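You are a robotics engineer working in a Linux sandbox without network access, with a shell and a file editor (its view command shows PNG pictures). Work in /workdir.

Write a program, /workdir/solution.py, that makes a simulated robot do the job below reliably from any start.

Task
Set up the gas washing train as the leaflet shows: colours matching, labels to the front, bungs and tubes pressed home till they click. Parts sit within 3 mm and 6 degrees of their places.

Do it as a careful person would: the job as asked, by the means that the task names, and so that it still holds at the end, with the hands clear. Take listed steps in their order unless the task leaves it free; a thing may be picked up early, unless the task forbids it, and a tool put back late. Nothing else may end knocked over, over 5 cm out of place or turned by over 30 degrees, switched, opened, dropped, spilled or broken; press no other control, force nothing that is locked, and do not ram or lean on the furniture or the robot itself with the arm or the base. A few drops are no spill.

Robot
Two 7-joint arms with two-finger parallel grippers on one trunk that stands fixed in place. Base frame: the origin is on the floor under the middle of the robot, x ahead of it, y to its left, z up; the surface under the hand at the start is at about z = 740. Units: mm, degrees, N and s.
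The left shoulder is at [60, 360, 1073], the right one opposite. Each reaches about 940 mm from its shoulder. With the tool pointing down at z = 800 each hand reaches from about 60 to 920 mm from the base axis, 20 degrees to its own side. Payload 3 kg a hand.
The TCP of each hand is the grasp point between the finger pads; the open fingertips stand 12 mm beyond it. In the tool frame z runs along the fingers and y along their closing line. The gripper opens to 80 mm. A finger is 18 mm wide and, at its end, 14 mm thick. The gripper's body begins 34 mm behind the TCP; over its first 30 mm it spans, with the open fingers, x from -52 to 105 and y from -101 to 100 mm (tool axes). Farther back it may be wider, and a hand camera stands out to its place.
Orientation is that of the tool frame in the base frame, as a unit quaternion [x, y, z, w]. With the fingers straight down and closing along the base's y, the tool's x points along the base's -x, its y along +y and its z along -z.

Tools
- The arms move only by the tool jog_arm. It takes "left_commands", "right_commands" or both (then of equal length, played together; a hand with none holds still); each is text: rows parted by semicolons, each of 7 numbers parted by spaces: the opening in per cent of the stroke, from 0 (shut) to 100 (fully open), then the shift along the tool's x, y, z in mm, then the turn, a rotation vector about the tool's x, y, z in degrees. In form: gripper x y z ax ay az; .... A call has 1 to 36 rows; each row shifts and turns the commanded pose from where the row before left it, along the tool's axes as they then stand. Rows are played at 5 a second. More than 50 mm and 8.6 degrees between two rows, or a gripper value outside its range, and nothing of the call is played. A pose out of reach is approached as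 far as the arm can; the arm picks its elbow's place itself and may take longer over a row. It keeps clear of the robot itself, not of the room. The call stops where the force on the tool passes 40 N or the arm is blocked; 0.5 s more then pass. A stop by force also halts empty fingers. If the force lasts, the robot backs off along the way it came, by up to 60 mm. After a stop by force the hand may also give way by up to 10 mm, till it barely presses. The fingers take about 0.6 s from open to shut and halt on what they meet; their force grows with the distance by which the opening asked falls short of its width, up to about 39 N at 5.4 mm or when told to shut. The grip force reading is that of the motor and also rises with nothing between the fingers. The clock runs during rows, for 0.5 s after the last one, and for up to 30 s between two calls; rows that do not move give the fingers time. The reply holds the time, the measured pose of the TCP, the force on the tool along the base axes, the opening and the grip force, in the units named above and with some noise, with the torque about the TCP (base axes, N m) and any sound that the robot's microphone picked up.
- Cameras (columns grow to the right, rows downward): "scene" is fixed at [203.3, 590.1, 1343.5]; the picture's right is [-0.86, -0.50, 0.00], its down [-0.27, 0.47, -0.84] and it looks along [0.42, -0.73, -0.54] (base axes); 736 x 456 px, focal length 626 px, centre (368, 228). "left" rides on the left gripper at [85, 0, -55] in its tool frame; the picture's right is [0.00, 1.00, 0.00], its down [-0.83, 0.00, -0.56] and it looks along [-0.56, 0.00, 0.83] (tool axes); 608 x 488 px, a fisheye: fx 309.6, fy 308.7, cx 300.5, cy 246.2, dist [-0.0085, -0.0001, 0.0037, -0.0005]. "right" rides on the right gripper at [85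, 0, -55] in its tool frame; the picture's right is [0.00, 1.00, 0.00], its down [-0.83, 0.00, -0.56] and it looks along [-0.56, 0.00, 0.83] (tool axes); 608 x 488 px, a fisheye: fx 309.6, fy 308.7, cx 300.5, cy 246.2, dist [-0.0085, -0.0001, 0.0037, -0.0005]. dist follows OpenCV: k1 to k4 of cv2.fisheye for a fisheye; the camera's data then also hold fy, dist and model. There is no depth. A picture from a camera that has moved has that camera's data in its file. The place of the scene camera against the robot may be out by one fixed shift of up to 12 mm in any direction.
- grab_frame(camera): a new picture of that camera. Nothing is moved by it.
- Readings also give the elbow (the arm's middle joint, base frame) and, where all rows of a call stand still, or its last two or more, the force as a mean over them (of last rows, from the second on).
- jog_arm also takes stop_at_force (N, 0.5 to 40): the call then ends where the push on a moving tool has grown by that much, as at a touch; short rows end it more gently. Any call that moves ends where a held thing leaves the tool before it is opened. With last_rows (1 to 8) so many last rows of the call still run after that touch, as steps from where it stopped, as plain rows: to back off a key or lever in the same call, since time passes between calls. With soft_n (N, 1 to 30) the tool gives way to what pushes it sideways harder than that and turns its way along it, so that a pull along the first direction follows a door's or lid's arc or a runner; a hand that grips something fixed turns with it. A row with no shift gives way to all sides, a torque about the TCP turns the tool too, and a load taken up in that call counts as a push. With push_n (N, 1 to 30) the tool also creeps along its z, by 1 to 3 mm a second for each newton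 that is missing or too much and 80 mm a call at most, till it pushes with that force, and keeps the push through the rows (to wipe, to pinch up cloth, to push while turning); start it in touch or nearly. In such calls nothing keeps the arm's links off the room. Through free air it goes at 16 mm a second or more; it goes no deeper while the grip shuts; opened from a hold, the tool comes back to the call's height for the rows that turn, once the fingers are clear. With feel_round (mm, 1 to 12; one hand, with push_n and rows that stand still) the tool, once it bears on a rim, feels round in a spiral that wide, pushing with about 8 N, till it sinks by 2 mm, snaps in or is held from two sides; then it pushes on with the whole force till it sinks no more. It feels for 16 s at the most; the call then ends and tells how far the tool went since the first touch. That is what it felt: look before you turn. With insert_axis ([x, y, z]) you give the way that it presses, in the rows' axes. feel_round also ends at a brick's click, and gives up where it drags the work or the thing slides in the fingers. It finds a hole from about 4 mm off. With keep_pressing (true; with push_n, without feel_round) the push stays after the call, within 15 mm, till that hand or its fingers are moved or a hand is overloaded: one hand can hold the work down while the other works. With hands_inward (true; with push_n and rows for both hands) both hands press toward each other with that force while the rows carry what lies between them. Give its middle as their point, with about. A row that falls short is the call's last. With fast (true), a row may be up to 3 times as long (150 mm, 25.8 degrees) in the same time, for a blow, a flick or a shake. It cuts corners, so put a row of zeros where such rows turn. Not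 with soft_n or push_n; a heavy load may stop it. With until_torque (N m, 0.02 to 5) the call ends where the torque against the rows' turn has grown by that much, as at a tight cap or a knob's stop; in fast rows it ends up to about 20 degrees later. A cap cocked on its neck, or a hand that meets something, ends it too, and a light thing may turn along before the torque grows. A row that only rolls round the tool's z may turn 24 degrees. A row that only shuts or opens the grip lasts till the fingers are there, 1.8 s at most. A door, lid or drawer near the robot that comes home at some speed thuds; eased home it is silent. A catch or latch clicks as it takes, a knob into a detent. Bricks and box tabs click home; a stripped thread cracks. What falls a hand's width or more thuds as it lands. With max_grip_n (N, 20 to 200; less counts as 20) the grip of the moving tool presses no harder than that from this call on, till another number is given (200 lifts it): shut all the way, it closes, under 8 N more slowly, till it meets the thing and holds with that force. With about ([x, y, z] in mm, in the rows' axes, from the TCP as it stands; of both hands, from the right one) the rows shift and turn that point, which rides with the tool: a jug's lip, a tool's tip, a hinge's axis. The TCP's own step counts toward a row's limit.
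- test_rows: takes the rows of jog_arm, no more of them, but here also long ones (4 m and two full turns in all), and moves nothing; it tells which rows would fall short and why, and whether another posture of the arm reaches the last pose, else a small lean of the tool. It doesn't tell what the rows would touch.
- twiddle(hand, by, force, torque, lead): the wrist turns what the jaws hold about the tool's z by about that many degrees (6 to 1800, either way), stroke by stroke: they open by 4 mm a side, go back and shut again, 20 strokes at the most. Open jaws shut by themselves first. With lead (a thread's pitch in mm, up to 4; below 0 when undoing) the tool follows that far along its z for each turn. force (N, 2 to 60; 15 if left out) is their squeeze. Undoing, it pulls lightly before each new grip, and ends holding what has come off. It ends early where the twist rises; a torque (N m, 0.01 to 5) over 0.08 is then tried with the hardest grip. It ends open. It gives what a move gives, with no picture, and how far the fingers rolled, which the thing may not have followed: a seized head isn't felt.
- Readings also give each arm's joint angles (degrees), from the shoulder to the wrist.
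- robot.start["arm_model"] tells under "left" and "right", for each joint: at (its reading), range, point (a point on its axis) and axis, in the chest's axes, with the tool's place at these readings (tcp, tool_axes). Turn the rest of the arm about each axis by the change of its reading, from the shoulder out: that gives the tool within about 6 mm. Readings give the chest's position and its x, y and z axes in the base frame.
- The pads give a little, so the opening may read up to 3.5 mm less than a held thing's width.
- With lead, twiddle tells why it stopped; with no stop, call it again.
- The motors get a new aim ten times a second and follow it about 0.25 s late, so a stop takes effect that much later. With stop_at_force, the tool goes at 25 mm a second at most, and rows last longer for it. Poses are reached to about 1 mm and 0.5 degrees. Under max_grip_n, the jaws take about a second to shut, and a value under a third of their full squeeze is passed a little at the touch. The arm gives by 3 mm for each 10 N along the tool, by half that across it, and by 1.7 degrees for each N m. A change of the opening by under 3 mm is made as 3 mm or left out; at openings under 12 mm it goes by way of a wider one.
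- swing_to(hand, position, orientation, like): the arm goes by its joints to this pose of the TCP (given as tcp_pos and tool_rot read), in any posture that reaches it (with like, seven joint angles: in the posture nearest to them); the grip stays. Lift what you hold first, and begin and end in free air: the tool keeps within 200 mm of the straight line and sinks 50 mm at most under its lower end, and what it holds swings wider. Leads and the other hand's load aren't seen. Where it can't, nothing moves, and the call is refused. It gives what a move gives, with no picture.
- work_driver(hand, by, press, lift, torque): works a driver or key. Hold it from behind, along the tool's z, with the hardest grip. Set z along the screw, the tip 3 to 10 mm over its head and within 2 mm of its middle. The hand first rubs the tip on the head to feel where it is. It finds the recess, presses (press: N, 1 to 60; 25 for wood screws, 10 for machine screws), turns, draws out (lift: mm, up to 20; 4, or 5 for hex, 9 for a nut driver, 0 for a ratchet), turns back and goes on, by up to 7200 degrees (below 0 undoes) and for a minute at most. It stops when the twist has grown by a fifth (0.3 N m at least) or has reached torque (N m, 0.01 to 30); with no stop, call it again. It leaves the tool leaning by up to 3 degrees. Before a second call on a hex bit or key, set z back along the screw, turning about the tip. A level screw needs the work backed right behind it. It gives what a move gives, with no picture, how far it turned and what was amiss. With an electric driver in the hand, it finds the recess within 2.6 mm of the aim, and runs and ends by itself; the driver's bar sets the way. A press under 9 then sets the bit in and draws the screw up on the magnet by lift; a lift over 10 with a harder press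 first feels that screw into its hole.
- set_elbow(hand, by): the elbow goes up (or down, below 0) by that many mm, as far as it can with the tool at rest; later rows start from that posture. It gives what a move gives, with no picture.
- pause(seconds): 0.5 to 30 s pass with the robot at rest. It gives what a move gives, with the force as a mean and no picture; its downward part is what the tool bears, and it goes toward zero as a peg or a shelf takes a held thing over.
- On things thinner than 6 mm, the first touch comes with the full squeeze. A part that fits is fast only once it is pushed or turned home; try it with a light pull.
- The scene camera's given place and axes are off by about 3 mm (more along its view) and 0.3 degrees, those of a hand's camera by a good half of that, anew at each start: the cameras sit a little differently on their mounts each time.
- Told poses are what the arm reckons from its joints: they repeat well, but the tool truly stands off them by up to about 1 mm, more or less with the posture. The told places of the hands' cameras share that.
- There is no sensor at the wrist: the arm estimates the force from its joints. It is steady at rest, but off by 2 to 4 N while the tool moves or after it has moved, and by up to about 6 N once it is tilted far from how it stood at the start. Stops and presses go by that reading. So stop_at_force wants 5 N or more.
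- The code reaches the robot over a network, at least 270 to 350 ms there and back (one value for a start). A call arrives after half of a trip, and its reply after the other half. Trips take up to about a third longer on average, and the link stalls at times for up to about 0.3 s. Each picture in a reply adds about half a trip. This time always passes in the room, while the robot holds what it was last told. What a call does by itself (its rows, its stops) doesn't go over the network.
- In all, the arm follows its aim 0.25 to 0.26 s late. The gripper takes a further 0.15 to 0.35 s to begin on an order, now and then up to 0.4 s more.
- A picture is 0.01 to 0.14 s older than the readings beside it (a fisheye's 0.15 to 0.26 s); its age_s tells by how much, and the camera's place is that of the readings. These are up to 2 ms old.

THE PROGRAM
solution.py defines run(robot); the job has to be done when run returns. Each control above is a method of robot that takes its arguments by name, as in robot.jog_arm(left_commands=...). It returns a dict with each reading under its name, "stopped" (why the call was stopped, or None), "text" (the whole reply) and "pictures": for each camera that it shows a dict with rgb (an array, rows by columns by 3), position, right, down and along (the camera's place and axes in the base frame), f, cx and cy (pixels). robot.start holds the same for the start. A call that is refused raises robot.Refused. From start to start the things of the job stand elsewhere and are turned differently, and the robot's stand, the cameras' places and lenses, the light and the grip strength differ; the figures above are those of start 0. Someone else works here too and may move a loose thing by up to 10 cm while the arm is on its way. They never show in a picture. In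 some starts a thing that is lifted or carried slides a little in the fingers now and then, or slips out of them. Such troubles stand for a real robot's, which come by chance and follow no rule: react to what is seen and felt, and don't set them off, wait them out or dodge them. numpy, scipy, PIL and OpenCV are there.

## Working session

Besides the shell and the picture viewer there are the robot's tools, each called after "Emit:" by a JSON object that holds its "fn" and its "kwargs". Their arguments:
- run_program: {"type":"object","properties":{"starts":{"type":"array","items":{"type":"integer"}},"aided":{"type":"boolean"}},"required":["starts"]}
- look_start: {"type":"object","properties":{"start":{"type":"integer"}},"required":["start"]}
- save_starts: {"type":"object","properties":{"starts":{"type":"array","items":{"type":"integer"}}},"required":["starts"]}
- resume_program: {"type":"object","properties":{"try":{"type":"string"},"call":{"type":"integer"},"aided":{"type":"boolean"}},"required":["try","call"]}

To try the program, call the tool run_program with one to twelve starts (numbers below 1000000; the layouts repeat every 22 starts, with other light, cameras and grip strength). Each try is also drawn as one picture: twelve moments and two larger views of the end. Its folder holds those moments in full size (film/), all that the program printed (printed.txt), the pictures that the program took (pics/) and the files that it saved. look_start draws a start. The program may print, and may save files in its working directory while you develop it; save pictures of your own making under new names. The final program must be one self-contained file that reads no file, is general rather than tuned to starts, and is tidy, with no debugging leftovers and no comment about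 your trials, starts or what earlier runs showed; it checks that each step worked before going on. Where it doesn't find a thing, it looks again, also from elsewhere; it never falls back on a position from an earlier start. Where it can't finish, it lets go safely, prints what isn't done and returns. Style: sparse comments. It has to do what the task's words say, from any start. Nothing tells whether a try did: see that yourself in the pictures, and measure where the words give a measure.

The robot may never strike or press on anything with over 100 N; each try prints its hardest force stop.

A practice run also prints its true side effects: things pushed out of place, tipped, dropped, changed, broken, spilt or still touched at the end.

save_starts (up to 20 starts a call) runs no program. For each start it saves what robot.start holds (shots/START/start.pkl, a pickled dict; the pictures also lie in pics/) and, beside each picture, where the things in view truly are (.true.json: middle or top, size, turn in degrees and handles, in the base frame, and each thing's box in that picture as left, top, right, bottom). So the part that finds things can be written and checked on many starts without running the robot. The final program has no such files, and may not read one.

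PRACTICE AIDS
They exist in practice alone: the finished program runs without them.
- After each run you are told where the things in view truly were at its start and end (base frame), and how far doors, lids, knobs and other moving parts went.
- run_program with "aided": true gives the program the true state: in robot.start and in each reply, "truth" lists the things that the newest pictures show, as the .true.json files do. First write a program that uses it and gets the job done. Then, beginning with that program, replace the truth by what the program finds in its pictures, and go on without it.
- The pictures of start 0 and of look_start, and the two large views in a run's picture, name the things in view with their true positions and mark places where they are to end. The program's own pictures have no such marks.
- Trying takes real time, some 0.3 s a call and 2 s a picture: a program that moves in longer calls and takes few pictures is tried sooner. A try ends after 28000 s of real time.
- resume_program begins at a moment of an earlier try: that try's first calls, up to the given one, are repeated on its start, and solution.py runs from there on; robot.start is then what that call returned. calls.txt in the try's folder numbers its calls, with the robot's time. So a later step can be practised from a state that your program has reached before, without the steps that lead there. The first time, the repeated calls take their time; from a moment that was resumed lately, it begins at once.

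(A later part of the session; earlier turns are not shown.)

```bash
cd /workdir; cat src/f_plan.py
```

```text
# ---------------------------------------------------------------- planning

BACK_OFF, HOVER = 25.0, 50.0
Move = collections.namedtuple("Move", "cost part arm grasp width slack goal fitting")


def cloud(xs, ys, zs, margin):
    """Points of the hand, each with the room that it wants round it."""
    return np.array([(*point, margin) for point in itertools.product(xs, ys, zs)], float)


@functools.cache
def hand_points(opening):
    """The hand in its tool frame, as groups of points; the first two groups are the fingers."""
    fingers = [np.vstack([cloud((-9, -3, 3, 9), opening / 2 + np.array(ys), (z,), 1.5)
                          for z, ys in ((12, (2, 8, 14)), (6, (0, 14)), (0, (0, 14)), (-6, (0, 15)), (-13, (8, 19)),
                                        (-20, (12, 24)), (-27, (12, 27)), (-33, (6, 27)))]) * (1, side, 1, 1)
               for side in (1, -1)]
    body = [np.vstack([cloud((-24, -12, 0, 12, 24), ys, (-34,), 6), cloud((-31, 31), ys, (-45, -62, -82, -105), 6)])
            for ys in np.linspace(-96, 96, 18).reshape(3, 6)]
    ends = [cloud((-22, -8, 8, 22), (y,), (-37, -50, -70, -90, -105), 6) for y in (-101, 101)]
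    camera = [cloud((74, 85, 97, 108), (-13, 0, 13), (-48, -66, -84), 6), cloud((45, 60), (-8, 8), (-75, -95), 6),
              cloud((-52, -42), (-16, 0, 16), (-44, -62, -80), 6)]
    wrist = [np.array([(*(48 * heading(a) - z * Z), 10) for a in range(0, 360, 30) for z in (120, 150, 185, 220)]),
             cloud((-30, 0, 30), (70, 90), (-112, -150), 8)]
    return fingers + body + ends + camera + wrist


def part_points(part, pose):
    groups = []
    for frame_, half, corner in part.solids_at(pose):
        rim = [(0, 0, 0)] if half[0] < 10 else [np.clip(40 * heading(a), -half, half) if corner < half[0]
                                                else half[0] * heading(a) for a in range(0, 360, 45)]
        points = [np.add(p, z * Z) for p in rim for z in np.linspace(-half[2], half[2], 2 + int(half[2] / 5))]
        groups.append(np.c_[apply(frame_, points), np.full(len(points), 1.5 + half[0] * (half[0] < 10))])
    return groups


def clearance(solids, poses, groups, most=30.0):
    """For each tool pose, how much room the points have to spare from the solids; below 0 if they hit the bench."""
    poses = np.asarray(poses)
    spare = np.full(len(poses), most)
    for group in groups if len(poses) else ():
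        points = carried(poses, group[:, :3])
        over_bench = (points[..., 2] - TABLE - group[:, 3]).min(1) + 1.5
        spare = np.where(over_bench < 0, np.minimum(spare, over_bench), spare)
        middles = points.mean(1)
        radius = np.linalg.norm(points[0] - middles[0], axis=1).max() + group[0, 3]
        for shape in solids:
            near = np.flatnonzero((distance(shape, middles) - radius < spare) & (spare > -8))
            if len(near):
                spare[near] = np.minimum(spare[near], (distance(shape, points[near]) - group[:, 3]).min(1))
    return spare


def aloft(poses, grasps):
    """For each pose of a part and each grasp, whether the hand points down and is clear of the bench."""
    corners = np.vstack([cloud((108, -52), (0,), (-46,), 4.5), cloud((-22, 22), (-101, 101), (-36,), 4.5),
                         cloud((-9, 9), (-20, 20), (12,), -0.2)])
    ups, which = np.unique(poses[:, 2].round(3), axis=0, return_inverse=True)
    lowest = np.min([ups @ (grasps @ np.r_[corner, 1]).T - margin for *corner, margin in corners], 0)
    return ((lowest > TABLE) & (ups[:, :3] @ grasps[:, :3, 2].T < -0.48))[which.ravel()]


def backed(poses, length=BACK_OFF):
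    return np.asarray(poses) @ frame((0, 0, -length))


def above(poses):
    """Where the open hand waits before it takes hold, and where it goes after letting go."""
    return raised(backed(poses), HOVER)


def upward(height):
    return [share * height * Z for share in (1 / 3, 2 / 3, 1)]


def parked(arm):
    return frame((440, arm.side * 350, 1100), tool_rotation(0))


class Planner:
    def __init__(self, arms, bench, parts):
        self.arms, self.bench, self.parts = arms, bench, parts
        self.fixed, self.rack = bench.solids(), Rack(bench.rack)

    @contextlib.contextmanager
    def supposing(self, poses):
        """Plans as if some parts had these other poses."""
        before = {part: part.pose for part in poses}
        for part, pose in poses.items():
            part.pose = pose
        yield
        for part, pose in before.items():
            part.pose = pose

    def solids(self, arm, *without):
        """All that the arm has to keep clear of."""
        shapes = list(self.fixed)
        for part in self.parts + [self.rack]:
            if part.pose is not None and part not in without:
                shapes += part.solids_at(part.pose)
        for other in self.arms:
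            if arm not in (other, None):
                shapes.append(solid(parked(other)[:3, 3] + 200 * Z, (110, 110, 215)))
        return shapes

    @staticmethod
    def link_room(arm, q, solids):
        """The room to spare round the elbow, the forearm and the wrist."""
        _, joints, axes = arm.kinematics.forward(q)
        spheres = [(joints[:, 3], 60 * axes[:, 3], 88), (joints[:, 3:5].mean(1), 65 * axes[:, 5], 72), (joints[:, 4], 70 * axes[:, 5], 60)]
        points = np.stack([middle + side * across for middle, across, _ in spheres for side in (-1, 0, 1)], 1)
        room = np.min([distance(shape, points) for shape in solids] + [points[..., 2] - TABLE], 0)
        return (room - np.repeat([radius for *_, radius in spheres], 3)).min(1)

    def arm_cost(self, arm, poses, solids):
        """How awkward the poses are for the arm; inf where it can't reach them or its links would hit something."""
        if not len(poses):
            return np.zeros(0)
        q, cost = arm.kinematics.solve(poses)
        spare = self.link_room(arm, q, solids)
        return np.where(spare > 0, cost + ramp(spare, 30, 0), np.inf)

    def station_cost(self, arm, part, tools, widths, shifts):
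        """The cost of taking or leaving the part at these tool poses and openings; inf where it can't be done.

        The shifts lead the part from there into free air."""
        solids, tools, daring = self.solids(arm, part), tools.reshape(-1, 4, 4), 4.5 * part.fallen
        spare, widths = np.full(len(tools), 30.0), np.resize(widths, len(tools))
        stages = [tools, backed(tools, BACK_OFF / 2), backed(tools), raised(backed(tools), HOVER / 2), above(tools)]
        stages += [frame(shift) @ tools for shift in shifts]
        for width, poses in itertools.product(set(widths), stages):
            rows = np.flatnonzero((widths == width) & (spare > 0))
            if len(rows):
                fingers, body = hand_points(width)[:2], hand_points(width)[2:]
                spare[rows] = np.min([spare[rows], clearance(solids, poses[rows], fingers, 10),
                                      clearance(solids, poses[rows], body, 10) + daring], 0)
        cost = np.where(spare > 0, 4 * ramp(spare, 10 + daring, 0) ** 2, np.inf)
        for poses, weight in ((tools, 2.0), (stages[4], 0.5), (stages[-1], 0.5)):
            rows = np.flatnonzero(np.isfinite(cost))
            cost[rows] += weight * self.arm_cost(arm, poses[rows], solids)
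        return cost

    def way_out(self, part):
        """Shifts that take the part into free air: straight up, or first out from under something."""
        if lean(part.pose) < 15:
            return upward(part.lift)
        yaw, solids, ways = bearing(part.pose[:3, 2]), self.solids(None, part), []
        for length, way in [(0, 0), *itertools.product((30, 60, 90, 120), (180, 0, 90, -90))]:
            out = length * heading(yaw + way)
            shifts = [20 * Z + share * out for share in (np.linspace(0, 1, 4) if length else (0,))]
            shifts += [out + height * Z for height in (35, 55, 75, 95)]
            path = [shifted(part.pose, a + share * (b - a)) for a, b in zip(shifts, shifts[1:]) for share in (0, 1 / 3, 2 / 3)]
            spare = clearance(solids, path, part_points(part, np.eye(4)), 2)
            ways.append((spare.min() + spare.mean() - length / 500, shifts))
        return max(ways, key=lambda way: way[0])[1]

    def best_move(self, part, goals, fitting, goal_costs=0.0):
        """The best move that takes the part to one of the goals, or None."""
        grasps, widths, costs = part.grasp_table(fitting)
        rows = aloft(part.pose[None], grasps)[0]
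        rows[rows] = clearance(part.solids_at(part.pose), part.pose @ grasps[rows], hand_points(0)[2:]) > -5
        grasps, widths, own_costs = grasps[rows], widths[rows], costs[rows]
        finals = part.swivelled(grasps) if fitting else grasps
        fits = aloft(goals, finals).T
        least = np.array([np.where(row, goal_costs, np.inf).min() for row in fits])
        way_out, way_in, found = self.way_out(part), upward(part.hover if fitting else 25), []
        for arm in self.arms:
            costs = own_costs + sum(2 * (np.einsum("nij,ij->n", grasps[:, :3, :3], move.grasp[:3, :3]) > 2.9)
                                    for move in part.failures if move.arm is arm)
            narrow = self.station_cost(arm, part, part.pose @ grasps, widths + 8, way_out) + costs + 1
            rows = np.argsort(narrow + least)[:min(np.isfinite(narrow + least).sum(), 100)]
            wide = self.station_cost(arm, part, part.pose @ grasps[rows], widths[rows] + 16, way_out) + costs[rows]
            slacks = np.where(wide <= narrow[rows], 16, 8)
            bounds = np.minimum(wide, narrow[rows])[:, None] + np.where(fits[rows], goal_costs, np.inf)
            pairs, moves = np.argsort(bounds, axis=None)[:np.isfinite(bounds).sum()], []
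            for first, stride in ((0, 1), (400, 1), (800, 3), (2000, 7), (4800, 19), (12400, 53)):
                n, g = np.unravel_index(pairs[first::stride][:400], bounds.shape)
                k = rows[n]
                total = bounds[n, g] + self.station_cost(arm, part, goals[g] @ finals[k], widths[k] + 8, way_in)
                moves += [Move(total[i], part, arm, grasps[k[i]], widths[k[i]], slacks[n[i]], goals[g[i]], fitting)
                          for i in np.flatnonzero(np.isfinite(total))]
                if len(moves) > 40:
                    break
            found += moves
        found.sort(key=lambda move: move.cost)
        tries = found[:6] + found[6::max(len(found) // 10, 1)]
        return next((move for move in tries if self.has_way(move, way_out[-1], way_in[-1])), None)

    def has_way(self, move, lifted, hovering):
        """Whether the arm can get to the part, and with it to the goal."""
        arm, part, tool = move.arm, move.part, move.part.pose @ move.grasp
        hand = hand_points(move.width + move.slack)
        if self.route(arm, parked(arm), above(tool), hand) is None:
            return False
        with self.supposing({part: None}):
            grasp = part.swivelled(move.grasp[None])[0] if move.fitting else move.grasp
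            load = part_points(part, inverse(grasp))
            return self.route(arm, frame(lifted) @ tool, frame(hovering) @ move.goal @ grasp, hand + load) is not None

    def still_free(self, move):
        """Whether the move's grasp can be taken where its part is now known to be."""
        part, opening = move.part, move.width + move.slack - 2
        return np.isfinite(self.station_cost(move.arm, part, part.pose @ move.grasp, opening, self.way_out(part))[0])

    def touching(self, arm, part, spot):
        """The pose of the shut hand in which its fingertips bear on a spot of the part."""
        ways = list(itertools.product(range(0, 360, 30 if part.round else 180), (0, -15, 15, -30, 30)))
        tools = np.array([spot @ hold((0, 0, 0), yaw, pitch) @ frame((9 * np.sign(pitch), 0, -12)) for yaw, pitch in ways])
        costs = self.station_cost(arm, part, tools, 0, upward(20))
        return tools[np.argmin(costs + [abs(pitch) / 10 + gap(tool, arm.aim)[1] / 90 for tool, (_, pitch) in zip(tools, ways)])]

    def homes(self, part):
        """The poses in which the part may be let go in its seat, with room for the part itself."""
        homes = part.homes(part.home(self.bench.tray))
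        if len(homes) == 1 or part.round:
            return homes
        solids = self.solids(None, part, *(p for seat, _ in part.seats[-1:] for p in (seat, seat.seats[0][0])))
        return homes[clearance(solids, raised(homes, -30), part_points(part, np.eye(4))) > 2]

    def fitting(self, part):
        """The best move that takes the part home; a fallen bottle or bung has to be stood up first."""
        return None if part.fallen and not isinstance(part, Tube) else self.best_move(part, self.homes(part), True)

    @staticmethod
    def will_do(move):
        """Whether a move home is too easy to be worth putting the part down elsewhere first."""
        part = move and move.part
        return bool(move) and (move.cost < 7 + 4 * part.fallen or part.shifts or isinstance(part, Tube) and lean(part.pose) < 15)

    def at_its_turn(self, part):
        return self.supposing({p: p.home(self.bench.tray) for p in self.parts[:self.parts.index(part)] if not p.done})

    def open_places(self, part, resting):
        """Frames on the bench, well away from everything, over which the part can rest in this way."""
        solids = self.solids(None, part) + [s for p in self.parts for s in p.solids_at(self.bench.tray @ p.place)]
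        spots = floor_grid(np.arange(self.bench.front + 130, 800, 20), np.arange(-330, 380, 20), TABLE + 10).reshape(-1, 3)
        room = np.minimum(np.min([distance(shape, spots) for shape in solids], 0), 125)
        room -= 0.1 * np.linalg.norm((spots[:, :2] - (560, 0)) * (1, 0.5), axis=1)
        chosen = []
        for _ in range(12):
            chosen.append(spots[room.argmax()])
            room[np.linalg.norm(spots - chosen[-1], axis=1) < 70] = -99
        places = np.array([upright(x, y, TABLE, yaw) for x, y, _ in chosen for yaw in range(0, 360, 30)])
        return places[clearance(solids, raised(places @ resting, 8), part_points(part, np.eye(4))) > 18]

    def free_places(self, part):
        """Poses in which to let the part go on the open bench, and what it will cost to fit it from there."""
        places = self.open_places(part, part.resting())
        with self.supposing({part: raised(part.resting(), TABLE)}):
            grasps, widths, own_costs = part.grasp_table(True)
            best = np.argmin(own_costs + 99 * (clearance([], part.pose @ grasps, hand_points(widths[0] + 8)) < 0))
            homes = self.homes(part) @ part.swivelled(grasps)[best]
        tools, width, costs = places @ part.resting() @ grasps[best], widths[best], np.full(len(places), np.inf)
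        for arm in self.arms:
            with self.at_its_turn(part):
                fitting = self.station_cost(arm, part, homes, width + 8, upward(part.hover)).min()
                costs = np.minimum(costs, fitting + self.station_cost(arm, part, tools, width + 30, upward(30)))
        lettings, extras = map(np.array, zip(*part.lettings(), *[(part.as_it_is(), 12)] * part.fallen))
        usable = np.isfinite(costs)
        return (places[usable, None] @ lettings).reshape(-1, 4, 4), (costs[usable, None] + extras).ravel()

    def stand(self, held):
        """A pose of the held link on its tip, on the open bench, in which the hand can turn about it."""
        arm, part, on_tip = held.arm, held.part, frame(-np.array(held.part.tip))
        poses = self.open_places(part, on_tip) @ on_tip
        costs = sum(self.station_cost(arm, part, poses @ part.swivelled(held.grasp[None], share), 18, upward(30))
                    for share in (0, 1))
        return poses[np.argmin(costs + [sum(gap(pose @ held.grasp, arm.aim)) / 300 for pose in poses])]

    def aside(self, part, may_clear=True):
        """A move that puts the part, or else what hems it in, down in the open; None if there is none."""
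        places, costs = self.free_places(part)
        if not len(places):
            return None
        move = self.best_move(part, places, False, costs)
        if move or not may_clear:
            return move
        for other in self.neighbours(part, part.pose, 130):
            with self.supposing({other: None}):
                helps = self.best_move(part, places, False, costs)
            move = self.aside(other, False) if helps else None
            if move:
                return move
        return None

    def neighbours(self, part, pose, reach):
        """The loose parts within reach of the part at this pose, nearest first."""
        points = np.vstack(part_points(part, pose))[:, :3]
        gaps = {p: min(distance(shape, points).min() for shape in p.solids_at(p.pose))
                for p in self.parts if p is not part and not p.done and p.pose is not None}
        return sorted((p for p in gaps if gaps[p] < reach), key=gaps.get)

    def next_move(self, part):
        """The move that takes the part home, or one that makes way for that."""
        home = part.home(self.bench.tray)
        for other in self.neighbours(part, home, 10):
            return self.aside(other)
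        move = self.fitting(part)
        if self.will_do(move):
            return move
        with self.supposing({p: None for p in self.neighbours(part, home, 60)}):
            hindered = move is None and self.fitting(part)
        if hindered:
            return self.aside(self.neighbours(part, home, 60)[0])
        return self.aside(part) or move

    def in_rack(self):
        tubes = [p for p in self.parts if isinstance(p, Tube) and p.pose is not None and lean(p.pose) < 15]
        return [p for p in tubes if distance(self.rack.solids_at(self.rack.pose)[1], apply(p.pose, p.tip)) < 70 and not p.done]

    def slide(self, goal, *ignored):
        """The best move that slides the rack straight to the goal, or None."""
        rack, riders = self.rack, self.in_rack()
        grasps, widths, costs = rack.grasp_table(False)
        path = np.array([frame((goal - rack.pose)[:3, 3] * share) for share in np.linspace(0, 1, 25)])
        load = [group for p in riders for group in part_points(p, p.pose)]
        load += [np.c_[apply(rack.pose, lattice(range(-170, 171, 17), (-y, y), (z,))), np.zeros(42)] for y, z in ((31, 4), (12, 80))]
        solids, moves = self.solids(None, rack, *riders, *ignored), []
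        if clearance(solids, path, load)[1:].min() < min(3, clearance(solids, path[:1], load)[0] - 1):
            return None
        for arm in self.arms:
            total = costs + self.station_cost(arm, rack, rack.pose @ grasps, 40, upward(0))
            with self.supposing({p: None for p in riders}):
                for shift in path[3::3]:
                    total += self.station_cost(arm, rack, shift @ rack.pose @ grasps, 36, upward(0)) / 8
            moves.append(Move(total.min(), rack, arm, grasps[total.argmin()], widths[0], 16, goal, False))
        return min((move for move in moves if np.isfinite(move.cost)), key=lambda move: move.cost, default=None)

    def make_way(self, part):
        """The shortest slide of the rack after which the part can be picked up, or None."""
        shifts = itertools.product((0, 80, -80, 150, -150, 220, -220, 290, -290, 360), (0, 20, 40))
        for along, back in list(shifts)[1:]:
            shift = frame(self.rack.pose[:3, :3] @ (along, back, 0))
            move = self.slide(shift @ self.rack.pose, part)
            with self.supposing({p: shift @ p.pose for p in self.in_rack() + [self.rack]}):
                if move and self.aside(part, False):
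                    return move
        return None

    def early_move(self, part):
        """A move into the open for a part that the ones before it would hem in; else None."""
        with self.at_its_turn(part):
            move = self.fitting(part)
            if self.will_do(move):
                return None
            later = self.aside(part, False) or move
        now = self.aside(part)
        return now if now and (later is None or now.cost < later.cost - 1.5) else None

    def detours(self, start, target, loaded):
        """Costs, extra heights and corners of ways between two points; a load goes round things rather than over."""
        middle, across = (start + target)[:2] / 2, unit(np.cross(Z, target - start))[:2]
        drawn_in = (min(start[0], target[0], 620), middle[1])
        ways = [(extra + cost, extra, corners) for extra in (0, 12, 25, 45, 75, 110, 150, 200, 260)
                for cost, corners in ((0, (start[:2], target[:2])), (120, (drawn_in, drawn_in)))]
        for extra, bow in itertools.product((0, 12, 25), (-60, 60, -90, 90, -130, 130, -190, 190)) if loaded else ():
            cost, lane = extra + 15 + abs(bow) / 10, (target[0] + bow, target[1])
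            ways += [(cost, extra, (middle + bow * across,) * 2), (cost + 4, extra, (start[:2], lane)),
                     (cost + 8, extra, ((lane[0], start[1]), lane))]
        inside = min(start[0], target[0], self.bench.front + 110)
        return sorted((way for way in ways if min(x for x, _ in way[2]) >= inside), key=lambda way: way[0])

    def route(self, arm, start, target, groups):
        """A clear path that the arm can follow to the target, as low as may be; None if there is none."""
        solids, low = self.solids(arm), min(start[2, 3], target[2, 3])
        joints = arm.kinematics.solve([start])[0][0]
        most = min(14, clearance(solids, [start, target], groups).min() - 1)
        best, best_spare = None, min(0, most - 1)
        for _, extra, corners in self.detours(start[:3, 3], target[:3, 3], len(groups) > len(hand_points(0))):
            first, last = (raised(pose, max(low + extra - pose[2, 3], 0)) for pose in (start, target))
            ends = [frame((*corner, pose[2, 3] if np.allclose(corner, pose[:2, 3]) else low + extra), pose[:3, :3])
                    for corner, pose in zip(corners, (first, last))]
            for laps in (0, -1, 1):
                legs = [(start, first, 0), (first, ends[0], 0), (*ends, laps), (ends[1], last, 0), (last, target, 0)]
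                legs = [leg for leg in legs if leg[2] or sum(gap(*leg[:2])) > 0.01] or legs[-1:]
                path = [pose for a, b, n in legs for pose in between(a, b, 30, n)]
                for step in (12, 4)[:1 + (most < 9)]:
                    spare = clearance(solids, [pose for a, b, n in legs for pose in between(a, b, step, n)], groups, 14).min()
                    if spare < min(best_spare + 0.5, most):
                        break
                if spare > best_spare + 0.5 or spare >= most:
                    q = arm.kinematics.follow(joints, path)
                    if len(path) < 4 if q is None else self.link_room(arm, q[1:], solids).min() > -10:
                        best, best_spare = path, spare
                        if spare >= most:
                            return path
        return best
```

```bash
cd /workdir; cat dev/hook.py dev/drop.py dev/inject.py; cat lg resume; cat dev/st.py dev/rp.py | head -120
```

```text
import pickle, json, traceback, time as _time
NAMES={'red bottle':'generator bottle','blue bottle':'wash bottle','yellow bottle':'trap bottle'}
def _f(x):
    if isinstance(x,np.ndarray) and x.shape==(4,4): return f'[{x[0,3]:.1f} {x[1,3]:.1f} {x[2,3]:.1f} y{bearing(x[:,0] if lean(x)<45 or lean(x)>135 else x[:,2]):.1f} l{lean(x):.1f}]'
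    if isinstance(x,np.ndarray): return str(np.round(x,1).tolist())
    if isinstance(x,float): return f'{x:.2f}'
    return str(x)
class Proxy:
    def __init__(s, robot):
        s.r=robot; s.Refused=robot.Refused; s.k=0; s.start=robot.start; s.n=0; s.truth={}; s.log=open('log.txt','w'); s.views=[]; s.fits=[]; s.fresh=[]; s.moved=[]; s.states={}
        for t in s.start.get('truth',[]): s.truth[t['name']]=t
    def __getattr__(s,name):
        f=getattr(s.r,name)
        def g(**k):
            try: r=f(**k)
            except s.Refused as e: s.say('REFUSED',name,e); raise
            s.n+=1
            s.fresh=[t['name'] for t in r.get('truth',[])]
            for t in r.get('truth',[]): s.truth[t['name']]=t
            h='left' if 'left_commands' in k or k.get('hand')=='left' else 'right'
            if name=='grab_frame': s.log.write(f"{s.n} pic {k['camera']}\n"); r['pictures'][k['camera']]['n']=s.n; r['pictures'][k['camera']]['k']=s.k; s.k+=1
            else:
                o=' '.join(f'{a[:4]}={b}' for a,b in k.items() if not a.endswith('commands') and a not in ('hand','position','orientation','like','insert_axis'))
                s.log.write(f"{s.n} t{r.get('clock')} {name[:3]} {h[0]} {o} p{r.get(h+'_tcp_pos')} w{r.get(h+'_width')} F{r.get(h+'_contact_force')} q{[round(x) for x in r.get(h+'_joint angles',[])]} {(r.get('stopped') or '')[:110]} {r.get('heard') or ''}\n")
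            if 'feel_round' in k: s.say('feel',[l for l in r['text'].split('\n') if 'feel' in l or 'felt' in l or 'touch' in l][:2])
            s.log.flush()
            return r
        return g
    def say(s,*a):
        s.log.write(f'#{s.n} '+' '.join(map(_f,a))+'\n'); s.log.flush()
    def tr(s,n):
        n=NAMES.get(n,n); t=s.truth.get(n); return f"T{'' if n in s.fresh else '(old)'}{[int(c) for c in t['centre']]} y{t['yaw']:.0f} l{t['tilt']}" if t else ''
    def close(s):
        pickle.dump((s.views,s.fits),open('rec.pkl','wb')); pickle.dump(s.states,open('states.pkl','wb'))
def instrument(R):
    def wrap_(cls,name,after):
        f=cls.__dict__[name]
        def g(self,*a,**k):
            r=f(self,*a,**k); after(self,r,*a); return r
        setattr(cls,name,g)
    view0=Arm.view
    def view(self,picture=None):
        picture=picture or self.picture(); v=view0(self,picture); v.id=len(R.views)
        R.views.append(dict(pic={a:b for a,b in picture.items() if a!='rgb'},pose=v.pose,opening=v.opening,balance=self.balance,hand=self.name,mount=self.mount,truth={n:R.truth[n] for n in R.fresh})); return v
    Arm.view=view
    def refit(p,r,views,bench):
        R.fits.append(('refit',p.name,[v.id for v in views],p.pose,r)); R.say('refit',p.name,len(views),r[0],r[1],float(p.shown(views[-1],r[0])),R.tr(p.name))
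    for c in (Part,Funnel,Rack): wrap_(c,'refit',refit)
    def held(p,r,views,grasp,more=None):
        R.fits.append(('held',p.name,[v.id for v in views],grasp,r,[(s.name,s.pose) for s,x in p.seats])); d=inverse(r[0])@grasp
        R.say('held',p.name,len(views),np.r_[d[:3,3],rotvec(d[:3,:3])],'tip',apply(inverse(r[0]),p.tip)-apply(inverse(grasp),p.tip),r[1])
    cg=Job.check_grasp
    def check_grasp(j,views,more=lambda pose,view:[],adopt=True):
        p,g=j.held.part,j.held.grasp; got=[]; fh=p.fit_held
        def spy(*a): got.append(fh(*a)); return got[-1]
        p.fit_held=spy
        try: return cg(j,views,more,adopt)
        finally:
            del p.fit_held
            held(p,next((x for x in got if x[0] is j.held.grasp),got[0]),views,g)
    Job.check_grasp=check_grasp
    def home(p,r,tray,views=()):
        if len(views): R.fits.append(('home',p.name,[v.id for v in views],tray,r,[(s.name,s.pose) for s,x in p.seats])); R.say('home',p.name,r,'vs tray',(r-tray@p.place)[:2,3])
    for c in (Part,Bottle): wrap_(c,'home',home)
    lo=Job.locate
    def locate(j,p,views,shift):
        b=p.pose
        try: return lo(j,p,views,shift)
        finally:
            if p.fallen: R.fits.append(('fallen',p.name,[v.id for v in views],b,p.pose)); R.say('locate',p.name,len(views),b,p.pose,R.tr(p.name))
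    Job.locate=locate
    wrap_(Part,'likeliest',lambda p,r,views,solids: R.say('likeliest',p.name,[views[0].id,views[-1].id],r[0],float(r[1]),'usual',p.pose,R.tr(p.name)))
    wrap_(Job,'search',lambda j,r: R.say('search',' '.join(f"{p.name[:1]+p.name.split()[1][:2]}{'D' if p.done else '?' if p.pose is None else 'F' if p.fallen else '.'}" for p in j.parts)))
    wrap_(Job,'swivel',lambda j,r: R.say('swivel',j.held.arm.pose@inverse(j.held.grasp),R.tr(j.held.part.name)) if j.held.part.fallen else None)
    wrap_(Job,'lower',lambda j,r,*a: R.say('lower',float(r)))
    pr=Job.press
    def press(arm,*a):
        r=pr(arm,*a); R.say('press','snap' in arm.heard,float(r),arm.heard.split()); return r
    Job.press=staticmethod(press)
    def save(j):
        R.states[R.n]=pickle.dumps(dict(bench={a:b for a,b in j.bench.__dict__.items() if a not in('grid','covered')},parts=[(p.pose,p.done,p.shifts,p.fallen,p.last_seen) for p in j.parts],arms=[{a:(b.__dict__ if a=='kinematics' else b) for a,b in x.__dict__.items() if a not in('robot','readings')} for x in j.arms],readings={a:b for a,b in j.arms[0].readings.items() if a not in('pictures','truth')}))
    wrap_(Job,'search',lambda j,r: save(j))
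    co=Job.carry_out
    def carry_out(j,m):
        R.say('=== MOVE',m.part.name,m.arm.name,'fit' if m.fitting else 'aside',float(m.cost),'tool',m.part.pose@m.grasp,'to',m.goal@m.grasp,f'cpu{_time.process_time():.0f}')
        save(j)
        return co(j,m)
    Job.carry_out=carry_out
    w0=Job.work
    def work(j):
        try: w0(j)
        except Exception as e:
            R.say(traceback.format_exc())
            if type(e).__name__=='_Stop': j.end=lambda: None
            raise
    Job.work=work
    T0=Trouble.__init__
    def ti(self,*a): R.say('!!! TROUBLE',*a); T0(self,*a)
    Trouble.__init__=ti
_run=run
def run(robot):
    global R; R=Proxy(robot); instrument(R); R.n=globals().get('FIRST',0)
    try: _run(R)
    except Exception as e: R.say(traceback.format_exc()); print("" if type(e).__name__=="_Stop" else traceback.format_exc()[-400:])
    finally: R.close()

import random
DROPS={}; RNG=random.Random(0)
_sweep=Job.sweep
def _dropping(j,arm,path):
    if j.held and DROPS.get(j.held.part.name) is not None and len(path)>2:
        rise=DROPS.pop(j.held.part.name)
        path=[raised(p,min(rise,25*(i+1))) for i,p in enumerate(path)]
        k=RNG.randrange(3 if rise else 0,max(len(path)-1,4 if rise else 1))
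        _sweep(j,arm,path[:k]) if k else None
        R.say('DROP',j.held.part.name,arm.pose)
        arm.opening=j.held.width+22; arm.play((path[k:] or path[-1:])[:3]); arm.play([raised(arm.aim,40)]); arm.grip(0)
        j.check_hold('left the tool')
    return _sweep(j,arm,path)
Job.sweep=_dropping

_begin0=Job.begin
def _begin1(j):
    st=j.arms[0].robot.start; RNG.seed(int(st['left_tcp_pos'][0]*10+st['right_tcp_pos'][1]*10))
    if RNG.random()<0.7:
        n=RNG.choice(['blue bottle','yellow bottle','red bottle','red bung','blue bung','yellow bung'])
        DROPS[n]=RNG.choice([30,70]) if 'bottle' in n else 0
    DROPS[RNG.choice(['blue link tube','yellow link tube','drying tube','thistle funnel'])]=0
    R.say('DROPS',DROPS); _begin0(j)
Job.begin=_begin1
#!/bin/bash
# ./lg RUN FROM TO [width] : log lines for calls FROM..TO without pictures and joints
awk -v a=$2 -v b=$3 '{n=$1; sub("#","",n)} n+0>=a && n+0<=b && $2!="pic"' /workdir/runs/$1*/log.txt | sed -E 's/ t[0-9.]+ / /; s/stopped in row ([0-9]+) \((left|right) hand\): /STOP\1 /; s/the force on the tool changed by as much.*/force/; s/, /,/g' | if [ -z "$Q" ]; then sed -E 's/ q\[[^]]*\]//'; else cat; fi | cut -c1-${4:-150}
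#!/bin/bash
# ./resume RUN CALL [devfiles]: builds a solution that carries on from the state logged at that call
cd /workdir
python3 - "$1" "$2" > /tmp/res.py <<'P'
import sys,glob,pickle,base64
st=pickle.load(open(glob.glob(f'runs/{sys.argv[1]}*')[0]+'/states.pkl','rb'))[int(sys.argv[2])]
print(f'''
import base64
FIRST={sys.argv[2]}
_S=pickle.loads(base64.b64decode({base64.b64encode(st)!r}))
def _arm(self,robot,name,readings):
    readings.update({{a:b for a,b in _S['readings'].items() if a not in robot.start}})
    self.__dict__=dict(_S['arms'][HANDS.index(name)],robot=robot,readings=readings)
    k=Kinematics.__new__(Kinematics); k.__dict__=self.kinematics; self.kinematics=k
Arm.__init__=_arm
def _begin(self):
    self.bench=Bench.__new__(Bench); self.bench.__dict__=_S['bench']
    for p,s in zip(self.parts,_S['parts']): p.pose,p.done,p.shifts,p.fallen,p.last_seen=(s+(False,None))[:5]
    self.planner=Planner(self.arms,self.bench,self.parts)
Job.begin=_begin
''')
P
shift; shift
./build dev/hook.py /tmp/res.py "$@"
import sys,pickle,glob; sys.path.insert(0,'/workdir/dev')
from sv import *
np.set_printoptions(precision=1,suppress=True,linewidth=150)
def state(run,n):
    S=pickle.loads(pickle.load(open(glob.glob(f'/workdir/runs/{run}*')[0]+'/states.pkl','rb'))[n])
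    b=Bench.__new__(Bench); b.__dict__=S['bench']; b.__dict__.setdefault('front',max(300,b.tray[0,3]-345)); parts=parts_list()
    for p,s in zip(parts,S['parts']): p.pose,p.done,p.shifts,p.fallen,p.last_seen=(s+(False,None))[:5]
    arms=[]
    for d in S['arms']:
        a=Arm.__new__(Arm); a.__dict__=dict(d,readings=S['readings']); k=Kinematics.__new__(Kinematics); k.__dict__=a.kinematics; a.kinematics=k; arms.append(a)
    return Planner(arms,b,parts)
import sys,pickle,glob; sys.path.insert(0,'/workdir/dev')
from sv import *
class Run:
    def __init__(s,name):
        s.dir=glob.glob(f'/workdir/runs/{name}*')[0]; s.V,s.fits=pickle.load(open(s.dir+'/rec.pkl','rb')); s.pics=sorted((f for f in glob.glob(s.dir+'/pics/*.png') if '/000_' not in f),key=lambda f:int(f.split('/')[-1].split('_')[0])); s.parts={p.name:p for p in parts_list()}
    def view(s,i,tool=False):
        d=s.V[i]; pic=dict(d['pic']); pic['rgb']=cv2.imread(s.pics[pic['k']])[:,:,::-1]
        v=View(pic,d['pose'],d['opening'],d['balance'],d['hand'],d['mount']); v.n=pic['n']; v.mount=d['mount']; v.truth=d['truth']
        return v.moved(d['mount']) if tool else v
    def of(s,kind,name=''): return [f for f in s.fits if f[0]==kind and name in f[1]]
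def over(v,lines,half=110,k=2,gain=1.3,centre=None,reach=2):
    pts=np.concatenate([l[2][0] for l in lines]); px=v.project(pts)
    c=(px.min(0)+px.max(0))/2 if centre is None else np.array(centre)
    im=cv2.warpAffine(bgr(v.rgb*(0.6+0.4/255*v.free[...,None]),gain),np.array([[k,0,half*k-k*c[0]],[0,k,half*k-k*c[1]]],float),(int(2*half*k),)*2,flags=cv2.INTER_CUBIC)
    for name,floor,o in lines:
        at,nrm,good,seen=find_edges(v,name,o,reach,floor); p0=v.project(o[0]); ok=good&(np.abs(((p0-at)*nrm).sum(1))<0.9)
        for p,g,sn in zip(p0,ok,seen): cv2.circle(im,tuple(((p-c+half)*k*16).astype(int)),16,(0,255,0) if g else (255,0,255) if sn else (90,90,90),-1,cv2.LINE_AA,4)
    return im
def surveys(r):
    """index lists of the survey views of a run"""
    z=[abs((d['pose']@inverse(d['mount']))[2,3]-990)<3 and lean(d['pose']@inverse(d['mount']))>178 and d['opening']>78 for d in r.V]
    out=[];i=0
    while i+14<=len(z):
        if all(z[i:i+14]): out.append(list(range(i,i+14))); i+=14
        else: i+=1
    return out
def crop(v,p,half=60,k=2.5,gain=1.3):
    c=v.project([p])[0]
    return cv2.warpAffine(bgr(v.rgb,gain),np.array([[k,0,half*k-k*c[0]],[0,k,half*k-k*c[1]]],float),(int(2*half*k),)*2,flags=cv2.INTER_CUBIC)
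```

```bash
cd /workdir; grep '^#' runs/031_start93/log.txt | awk '{n=$1; sub("#","",n)} n+0>=640 && n+0<=1010' | cut -c1-170 | head -90; cat runs/031_start93/printed.txt | uniq -c
```

```text
#649 held blue bung 2 [-0.2, -0.0, 0.1, 0.1, -1.5, -2.0] tip [-0.3, -0.0, 0.1] 0.89
#649 home blue bung [685.2 10.6 844.0 y-90.1 l0.0] vs tray [0.5, 0.4]
#651 held blue bung 1 [0.0, -0.1, -0.3, -0.2, 1.8, 0.6] tip [0.1, -0.1, -0.3] 0.81
#653 lower 1.28
#665 press True 846.50 ['snap']
#667 === MOVE blue link tube left fit 4.93 tool [866.8 90.5 857.9 y101.4 l160.0] to [684.5 49.9 875.9 y90.0 l160.0] cpu598
#672 refit blue link tube 2 [867.7 90.9 856.0 y-78.5 l0.0] 0.54 0.78 T[868, 91, 805] y-79 l0
#676 refit blue link tube 3 [867.6 90.5 856.0 y-78.7 l0.0] 0.60 0.79 T[868, 91, 805] y-79 l0
#680 DROP blue link tube [842.5 83.3 955.0 y99.7 l160.0]
#684 !!! TROUBLE the blue link tube slipped out
#721 likeliest blue link tube [225, 238] [703.4 237.4 746.0 y24.6 l88.4] 1.05 usual None T[658, 216, 745] y115 l88
#721 search rboD bboD ybo. rbuD bbuD ybu. bliF yli. tfu. dtu.
#721 === MOVE blue link tube left fit 3.07 tool [664.0 262.8 755.8 y-155.4 l145.6] to [693.2 17.1 886.0 y-140.0 l126.0] cpu613
#725 locate blue link tube 2 [703.4 237.4 746.0 y24.6 l88.4] [704.4 237.6 746.0 y24.4 l88.4] T[658, 216, 745] y115 l88
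#729 locate blue link tube 3 [704.4 237.6 746.0 y24.4 l88.4] [704.3 237.4 746.0 y24.1 l88.4] T[658, 216, 745] y115 l88
#744 lower 0.56
#745 swivel [485.3 244.4 874.0 y-119.7 l0.1] T[486, 244, 823] y-120 l1
#752 held blue link tube 2 [0.3, 0.0, -1.4, -0.5, 3.0, -0.1] tip [4.6, 0.7, -3.2] 0.82
#752 home blue link tube [685.1 49.6 874.0 y-90.7 l0.0] vs tray [0.4, -0.1]
#754 held blue link tube 1 [-0.4, -0.1, 0.7, 0.4, -0.6, -0.0] tip [-1.2, -0.7, 1.0] 0.82
#754 held blue link tube 1 [-0.7, -0.1, 0.3, 0.1, -0.1, 0.4] tip [-0.9, -0.0, 0.4] 0.86
#754 home blue link tube [685.4 49.5 874.0 y-90.9 l0.0] vs tray [0.7, -0.2]
#757 lower 34.00
#795 likeliest blue link tube [245, 258] [663.3 7.1 861.3 y-68.9 l87.0] 0.34 usual [655.5 39.6 895.0 y-44.9 l0.0] T[657, 39, 846] y-45 l3
#795 search rboD bboD ybo. rbuD bbuD ybu. bli. yli. tfu. dtu.
#795 === MOVE blue link tube right fit 0.00 tool [655.5 39.6 897.0 y-44.9 l180.0] to [685.4 49.5 876.0 y-90.9 l180.0] cpu639
#799 refit blue link tube 2 [654.4 41.0 895.0 y-46.9 l0.0] 0.28 0.50 T[657, 39, 846] y-45 l3
#803 refit blue link tube 3 [654.7 42.0 895.0 y-45.4 l0.0] 0.28 0.46 T[657, 39, 846] y-45 l3
#812 held blue link tube 2 [0.7, 0.0, -1.6, 3.7, 2.3, -0.4] tip [5.2, -7.3, -3.5] 0.57
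#812 home blue link tube [685.3 49.8 874.0 y-90.7 l0.0] vs tray [0.6, 0.1]
#814 held blue link tube 1 [-0.1, 0.0, -0.4, 0.3, 1.2, 0.2] tip [2.2, -0.4, -1.4] 0.41
#814 held blue link tube 1 [0.1, 0.0, -0.2, 0.2, 0.2, 0.1] tip [0.4, -0.2, -0.3] 0.38
#814 home blue link tube [685.5 49.8 874.0 y-91.0 l0.0] vs tray [0.8, 0.0]
#816 lower 76.11
#822 held blue link tube 2 [0.7, 0.0, -1.2, 1.2, 1.5, 0.1] tip [3.5, -2.0, -2.6] 0.59
#822 home blue link tube [685.2 49.7 874.0 y-90.6 l0.0] vs tray [0.5, 0.0]
#824 held blue link tube 1 [-0.1, 0.0, -0.1, -0.2, -0.0, -0.1] tip [-0.1, 0.4, -0.0] 0.44
#824 held blue link tube 1 [0.1, 0.0, -0.1, -0.2, 0.5, -0.1] tip [1.0, 0.2, -0.5] 0.40
#824 home blue link tube [685.3 49.6 874.0 y-90.8 l0.0] vs tray [0.6, -0.1]
#826 lower 78.21
#832 held blue link tube 2 [0.3, 0.0, -0.0, 0.4, -0.1, -0.1] tip [0.0, -0.7, 0.0] 0.57
#832 home blue link tube [685.2 49.9 874.0 y-90.5 l0.0] vs tray [0.4, 0.1]
#834 held blue link tube 1 [-0.2, -0.0, 0.0, -0.4, 0.6, -0.1] tip [0.9, 0.6, -0.5] 0.34
#834 held blue link tube 1 [-0.3, -0.0, 0.4, -0.2, -0.8, -0.1] tip [-1.7, 0.3, 1.2] 0.32
#834 home blue link tube [685.1 50.3 874.0 y-90.5 l0.0] vs tray [0.4, 0.6]
#837 lower 77.74
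#843 held blue link tube 2 [-0.2, 0.0, 0.9, 1.3, -2.0, 0.3] tip [-3.8, -2.0, 2.4] 0.55
#843 home blue link tube [685.2 49.8 874.0 y-90.6 l0.0] vs tray [0.5, 0.1]
#845 held blue link tube 1 [-0.3, 0.0, 0.3, -0.1, -0.3, -0.1] tip [-0.9, 0.1, 0.6] 0.41
#845 held blue link tube 1 [-0.0, 0.0, 0.0, -0.0, 0.0, -0.0] tip [-0.0, 0.0, 0.0] 0.38
#845 home blue link tube [685.2 49.8 874.0 y-90.6 l0.0] vs tray [0.5, 0.1]
#847 lower 74.91
#853 held blue link tube 2 [0.2, 0.0, -0.5, 2.9, 1.0, 0.0] tip [2.1, -5.2, -2.0] 0.60
#853 home blue link tube [685.4 49.9 874.0 y-90.9 l0.0] vs tray [0.7, 0.2]
#855 held blue link tube 1 [-0.0, 0.0, 0.0, -0.0, -0.0, -0.1] tip [-0.1, 0.0, 0.0] 0.38
#855 held blue link tube 1 [0.2, 0.0, -0.5, -0.1, 1.0, -0.0] tip [2.0, 0.3, -1.3] 0.37
#855 home blue link tube [685.4 49.9 874.0 y-90.9 l0.0] vs tray [0.7, 0.2]
#858 lower 77.05
#864 held blue link tube 2 [0.4, -0.0, -0.7, -0.9, 1.3, -0.3] tip [2.6, 1.2, -1.6] 0.60
#864 home blue link tube [685.3 49.9 874.0 y-90.7 l0.0] vs tray [0.6, 0.2]
#866 held blue link tube 1 [0.1, -0.0, -0.2, -0.4, 0.0, 0.1] tip [0.2, 0.8, -0.2] 0.40
#866 held blue link tube 1 [0.2, -0.1, -0.2, -2.2, 0.8, -0.7] tip [1.4, 3.0, -0.5] 0.38
#866 home blue link tube [685.3 49.5 874.0 y-90.7 l0.0] vs tray [0.5, -0.3]
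#868 held blue link tube 1 [0.3, -0.1, -0.5, -2.7, 1.3, -1.0] tip [2.5, 3.7, -1.4] 0.26
#868 held blue link tube 1 [0.3, -0.1, -0.5, -2.7, 1.3, -1.0] tip [2.5, 3.7, -1.4] 0.24
#868 home blue link tube [685.2 49.9 874.0 y-90.5 l0.0] vs tray [0.4, 0.2]
#871 lower 74.97
#877 held blue link tube 2 [-0.0, -0.0, -0.0, 4.4, -0.4, 0.2] tip [-0.6, -7.5, -0.8] 0.63
#877 home blue link tube [685.4 49.7 874.0 y-90.9 l0.0] vs tray [0.7, -0.0]
#879 held blue link tube 1 [0.0, -0.0, -0.0, -0.3, 0.0, -0.1] tip [0.1, 0.5, 0.1] 0.55
#879 held blue link tube 1 [-0.3, -0.0, 0.4, -0.1, -0.6, -0.1] tip [-1.3, 0.1, 1.0] 0.54
#879 home blue link tube [685.5 49.2 874.0 y-91.0 l0.0] vs tray [0.8, -0.5]
#882 lower 77.66
#888 held blue link tube 2 [-0.4, -0.0, 0.3, 8.6, 1.3, -0.8] tip [1.5, -15.4, -4.7] 0.50
#888 home blue link tube [685.6 49.5 874.0 y-90.1 l0.0] vs tray [0.9, -0.2]
#890 held blue link tube 1 [-0.1, 0.1, 0.1, 1.5, -0.3, 0.5] tip [-0.4, -2.0, -0.4] 0.79
#890 held blue link tube 1 [-0.2, 0.0, 0.4, -0.1, -0.5, -0.1] tip [-1.2, 0.1, 0.9] 0.77
#890 home blue link tube [685.8 49.7 874.0 y-90.1 l0.0] vs tray [1.1, -0.0]
#892 lower 78.00
#897 held blue link tube 2 [-0.0, 0.0, 0.1, -0.5, -0.2, -0.0] tip [-0.4, 0.8, 0.6] 0.66
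#897 home blue link tube [684.5 49.0 874.0 y-90.3 l0.0] vs tray [-0.2, -0.8]
#899 held blue link tube 1 [0.2, 0.0, -0.3, 0.2, 0.7, 0.2] tip [1.4, -0.2, -1.1] 0.76
#899 held blue link tube 1 [-0.1, 0.0, 0.2, -0.1, -0.3, -0.1] tip [-0.8, 0.0, 0.6] 0.73
#899 home blue link tube [685.8 49.7 874.0 y-90.4 l0.0] vs tray [1.1, -0.0]
#902 lower 79.33
#907 held blue link tube 2 [-0.2, 0.0, 0.4, 0.0, -0.8, -0.0] tip [-1.5, -0.0, 1.1] 0.67
#907 home blue link tube [685.6 49.9 874.0 y-90.2 l0.0] vs tray [0.9, 0.1]
#909 held blue link tube 1 [0.4, 0.0, -0.9, -0.3, 1.7, 0.1] tip [3.3, 0.5, -2.2] 0.76
#909 held blue link tube 1 [-0.2, -0.0, 0.4, -0.1, -0.7, -0.1] tip [-1.5, 0.0, 1.1] 0.72
#909 home blue link tube [685.4 49.7 874.0 y-89.9 l0.0] vs tray [0.7, 0.0]
      1 the yellow bottle slipped out: looking again.
      9 the yellow bottle isn't where it was: looking again.
      1 the blue bung isn't where it was: looking again.
      1 the blue link tube slipped out: looking again.
      1 the blue link tube doesn't go in: looking again.
      1 the hand met something at the blue link tube: looking again.
      2 the hand met something over the blue link tube: looking again.
      1 the hand met something at the blue link tube: looking again.
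      1 the hand met something over the blue link tube: looking again.
      1 the hand met something at the blue link tube: looking again.
      3 the hand met something over the blue link tube: looking again.
      1 The yellow bottle isn't in place.
      1 The yellow bung isn't in place.
      1 The blue link tube isn't in place.
      1 The yellow link tube isn't in place.
      1 The drying tube isn't in place.
```

```bash
cd /workdir; ./lg 031_start93 752 760 190; ./lg 031_start93 795 818 190; grep '^#' runs/031_start93/log.txt | awk '{n=$1; sub("#","",n)} n+0>=909 && n+0<=1200' | cut -c1-170 | head -30
```

```text
#752 held blue link tube 2 [0.3,0.0,-1.4,-0.5,3.0,-0.1] tip [4.6,0.7,-3.2] 0.82
#752 home blue link tube [685.1 49.6 874.0 y-90.7 l0.0] vs tray [0.4,-0.1]
753 jog l  p[705.3,37.3,943.4] w8.1 F[2.3,-2.2,0.1]  
#754 held blue link tube 1 [-0.4,-0.1,0.7,0.4,-0.6,-0.0] tip [-1.2,-0.7,1.0] 0.82
#754 held blue link tube 1 [-0.7,-0.1,0.3,0.1,-0.1,0.4] tip [-0.9,-0.0,0.4] 0.86
#754 home blue link tube [685.4 49.5 874.0 y-90.9 l0.0] vs tray [0.7,-0.2]
755 jog l  p[692.3,16.1,937.5] w8.1 F[1.5,-2.9,0.4]  
756 jog l  p[691.4,15.4,938.8] w8.1 F[0.7,-3.3,-0.1]  
757 jog l stop=7 p[692.1,16.4,887.9] w8.1 F[2.9,-3.7,0.9]  
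#757 lower 34.00
758 jog l  p[692.1,16.4,887.9] w19.0 F[2.4,-3.8,1.1]  
759 jog l  p[701.3,24.3,959.5] w19.0 F[1.1,-1.5,2.8]  
760 jog l  p[701.3,24.2,959.5] w29.1 F[0.9,-1.4,2.8]  
795 jog r  p[440.0,-349.9,1099.8] w79.9 F[0.7,0.8,-0.2]  
#795 likeliest blue link tube [245,258] [663.3 7.1 861.3 y-68.9 l87.0] 0.34 usual [655.5 39.6 895.0 y-44.9 l0.0] T[657,39,846] y-45 l3
#795 search rboD bboD ybo. rbuD bbuD ybu. bli. yli. tfu. dtu.
#795 === MOVE blue link tube right fit 0.00 tool [655.5 39.6 897.0 y-44.9 l180.0] to [685.4 49.5 876.0 y-90.9 l180.0] cpu639
796 jog r  p[628.6,12.8,973.0] w79.9 F[-2.6,-0.3,0.2]  
798 jog r  p[681.8,66.7,973.2] w79.9 F[-0.6,0.6,0.5]  
#799 refit blue link tube 2 [654.4 41.0 895.0 y-46.9 l0.0] 0.28 0.50 T[657,39,846] y-45 l3
800 jog r  p[681.7,66.5,972.7] w28.1 F[1.0,1.7,1.0]  
801 jog r  p[653.9,40.9,971.9] w28.1 F[-0.1,1.7,1.9]  
802 jog r stop=12 p[654.5,40.5,922.1] w28.1 F[-1.1,1.9,2.7]  
#803 refit blue link tube 3 [654.7 42.0 895.0 y-45.4 l0.0] 0.28 0.46 T[657,39,846] y-45 l3
804 jog r stop=9 p[654.5,41.3,897.1] w28.1 F[-2.1,2.1,2.1]  
805 jog r  p[654.3,41.3,897.1] w10.6 F[-2.2,2.1,2.2]  
806 jog r stop=14 p[654.1,42.1,989.1] w10.6 F[-1.7,0.5,-0.5]  
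807 jog r  p[649.6,47.4,977.3] w10.6 F[-1.2,0.5,1.7]  
808 jog r  p[647.9,49.6,971.9] w10.6 F[-2.0,1.0,-0.5]  
810 jog r  p[723.4,48.3,984.6] w10.6 F[-1.9,1.2,0.0]  
811 jog r  p[723.1,48.4,972.0] w10.6 F[-1.9,2.2,1.5]  
#812 held blue link tube 2 [0.7,0.0,-1.6,3.7,2.3,-0.4] tip [5.2,-7.3,-3.5] 0.57
#812 home blue link tube [685.3 49.8 874.0 y-90.7 l0.0] vs tray [0.6,0.1]
813 jog r  p[697.4,43.0,964.5] w10.6 F[-0.6,0.5,-1.3]  
#814 held blue link tube 1 [-0.1,0.0,-0.4,0.3,1.2,0.2] tip [2.2,-0.4,-1.4] 0.41
#814 held blue link tube 1 [0.1,0.0,-0.2,0.2,0.2,0.1] tip [0.4,-0.2,-0.3] 0.38
#814 home blue link tube [685.5 49.8 874.0 y-91.0 l0.0] vs tray [0.8,0.0]
815 jog r  p[686.0,50.2,958.1] w10.6 F[-0.4,1.3,-0.5]  
816 jog r stop=7 p[685.8,50.4,950.1] w10.6 F[-1.2,0.5,0.9] STOP8 force
#816 lower 76.11
817 jog r stop=14 p[685.5,50.3,966.8] w10.6 F[-1.7,0.3,-1.1]  
818 jog r  p[723.7,49.1,971.0] w10.6 F[-2.6,1.8,1.5]  
#909 held blue link tube 1 [0.4, 0.0, -0.9, -0.3, 1.7, 0.1] tip [3.3, 0.5, -2.2] 0.76
#909 held blue link tube 1 [-0.2, -0.0, 0.4, -0.1, -0.7, -0.1] tip [-1.5, 0.0, 1.1] 0.72
#909 home blue link tube [685.4 49.7 874.0 y-89.9 l0.0] vs tray [0.7, 0.0]
#912 lower 79.18
#913 !!! TROUBLE the blue link tube doesn't go in
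#914 !!! TROUBLE no clear way
#953 likeliest blue link tube [293, 306] [715.8 13.0 811.4 y49.5 l91.5] 0.25 usual None T[688, 70, 870] y-87 l33
#986 likeliest blue link tube [293, 320] [667.8 19.0 849.7 y-164.4 l38.7] 0.27 usual None T[688, 70, 870] y-87 l33
#986 search rboD bboD ybo. rbuD bbuD ybu. bli? yli. tfu. dtu.
#1019 likeliest blue link tube [321, 334] [716.0 12.7 811.5 y53.5 l93.9] 0.25 usual None T[688, 70, 870] y-87 l33
#1052 likeliest yellow bottle [321, 348] [316.2 -290.3 765.0 y-87.9 l90.0] 0.27 usual None T[573, -96, 765] y-91 l90
#1052 likeliest blue link tube [321, 348] [654.7 10.0 807.9 y148.8 l112.4] 0.25 usual None T[688, 70, 870] y-87 l33
#1052 search rboD bboD ybo? rbuD bbuD ybu. bli? yli. tfu. dtu.
#1052 === MOVE thistle funnel left fit 0.75 tool [619.0 300.5 757.0 y150.3 l138.0] to [686.3 101.5 907.5 y44.9 l137.0] cpu823
#1056 refit thistle funnel 2 [564.5 331.9 750.1 y-31.1 l85.0] 0.54 1.00 T[564, 333, 749] y77 l85
#1060 refit thistle funnel 3 [564.5 331.8 750.1 y-31.1 l85.0] 0.48 0.96 T[564, 333, 749] y77 l85
#1072 held thistle funnel 2 [0.3, -0.0, -1.4, -0.6, 2.9, 0.7] tip [5.5, 2.3, -6.5] 0.57
#1072 home thistle funnel [685.2 99.8 844.0 y-90.1 l0.0] vs tray [0.4, -0.4]
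#1074 held thistle funnel 1 [-0.2, -0.2, -0.2, 0.1, -1.3, -0.2] tip [-2.4, -0.6, 2.1] 0.57
#1074 held thistle funnel 1 [0.6, -0.1, 0.2, -0.1, -1.6, 0.0] tip [-2.2, 0.1, 2.8] 0.60
#1074 home thistle funnel [685.2 99.6 844.0 y-90.1 l0.0] vs tray [0.4, -0.6]
#1076 held thistle funnel 1 [0.3, 0.2, -0.0, 0.1, 0.1, 0.1] tip [0.5, 0.1, -0.2] 0.61
#1076 held thistle funnel 1 [0.1, 0.1, 0.1, 0.1, -0.4, 0.1] tip [-0.7, -0.0, 0.9] 0.57
#1076 home thistle funnel [685.3 99.7 844.0 y-90.1 l0.0] vs tray [0.5, -0.6]
#1079 lower 2.02
#1086 press True 908.80 ['snap']
#1125 likeliest blue link tube [356, 369] [775.2 147.6 747.6 y45.8 l143.5] 0.84 usual None T[798, 126, 788] y46 l145
#1125 search rboD bboD ybo. rbuD bbuD ybu. bliF yli. tfuD dtu.
#1125 === MOVE blue link tube left aside 27.12 tool [812.1 168.4 772.7 y-58.8 l131.0] to [526.8 -127.0 771.3 y-148.8 l131.0] cpu922
#1129 locate blue link tube 2 [775.2 147.6 747.6 y45.8 l143.5] [776.0 148.4 747.1 y45.5 l143.0] T[798, 126, 788] y46 l145
```

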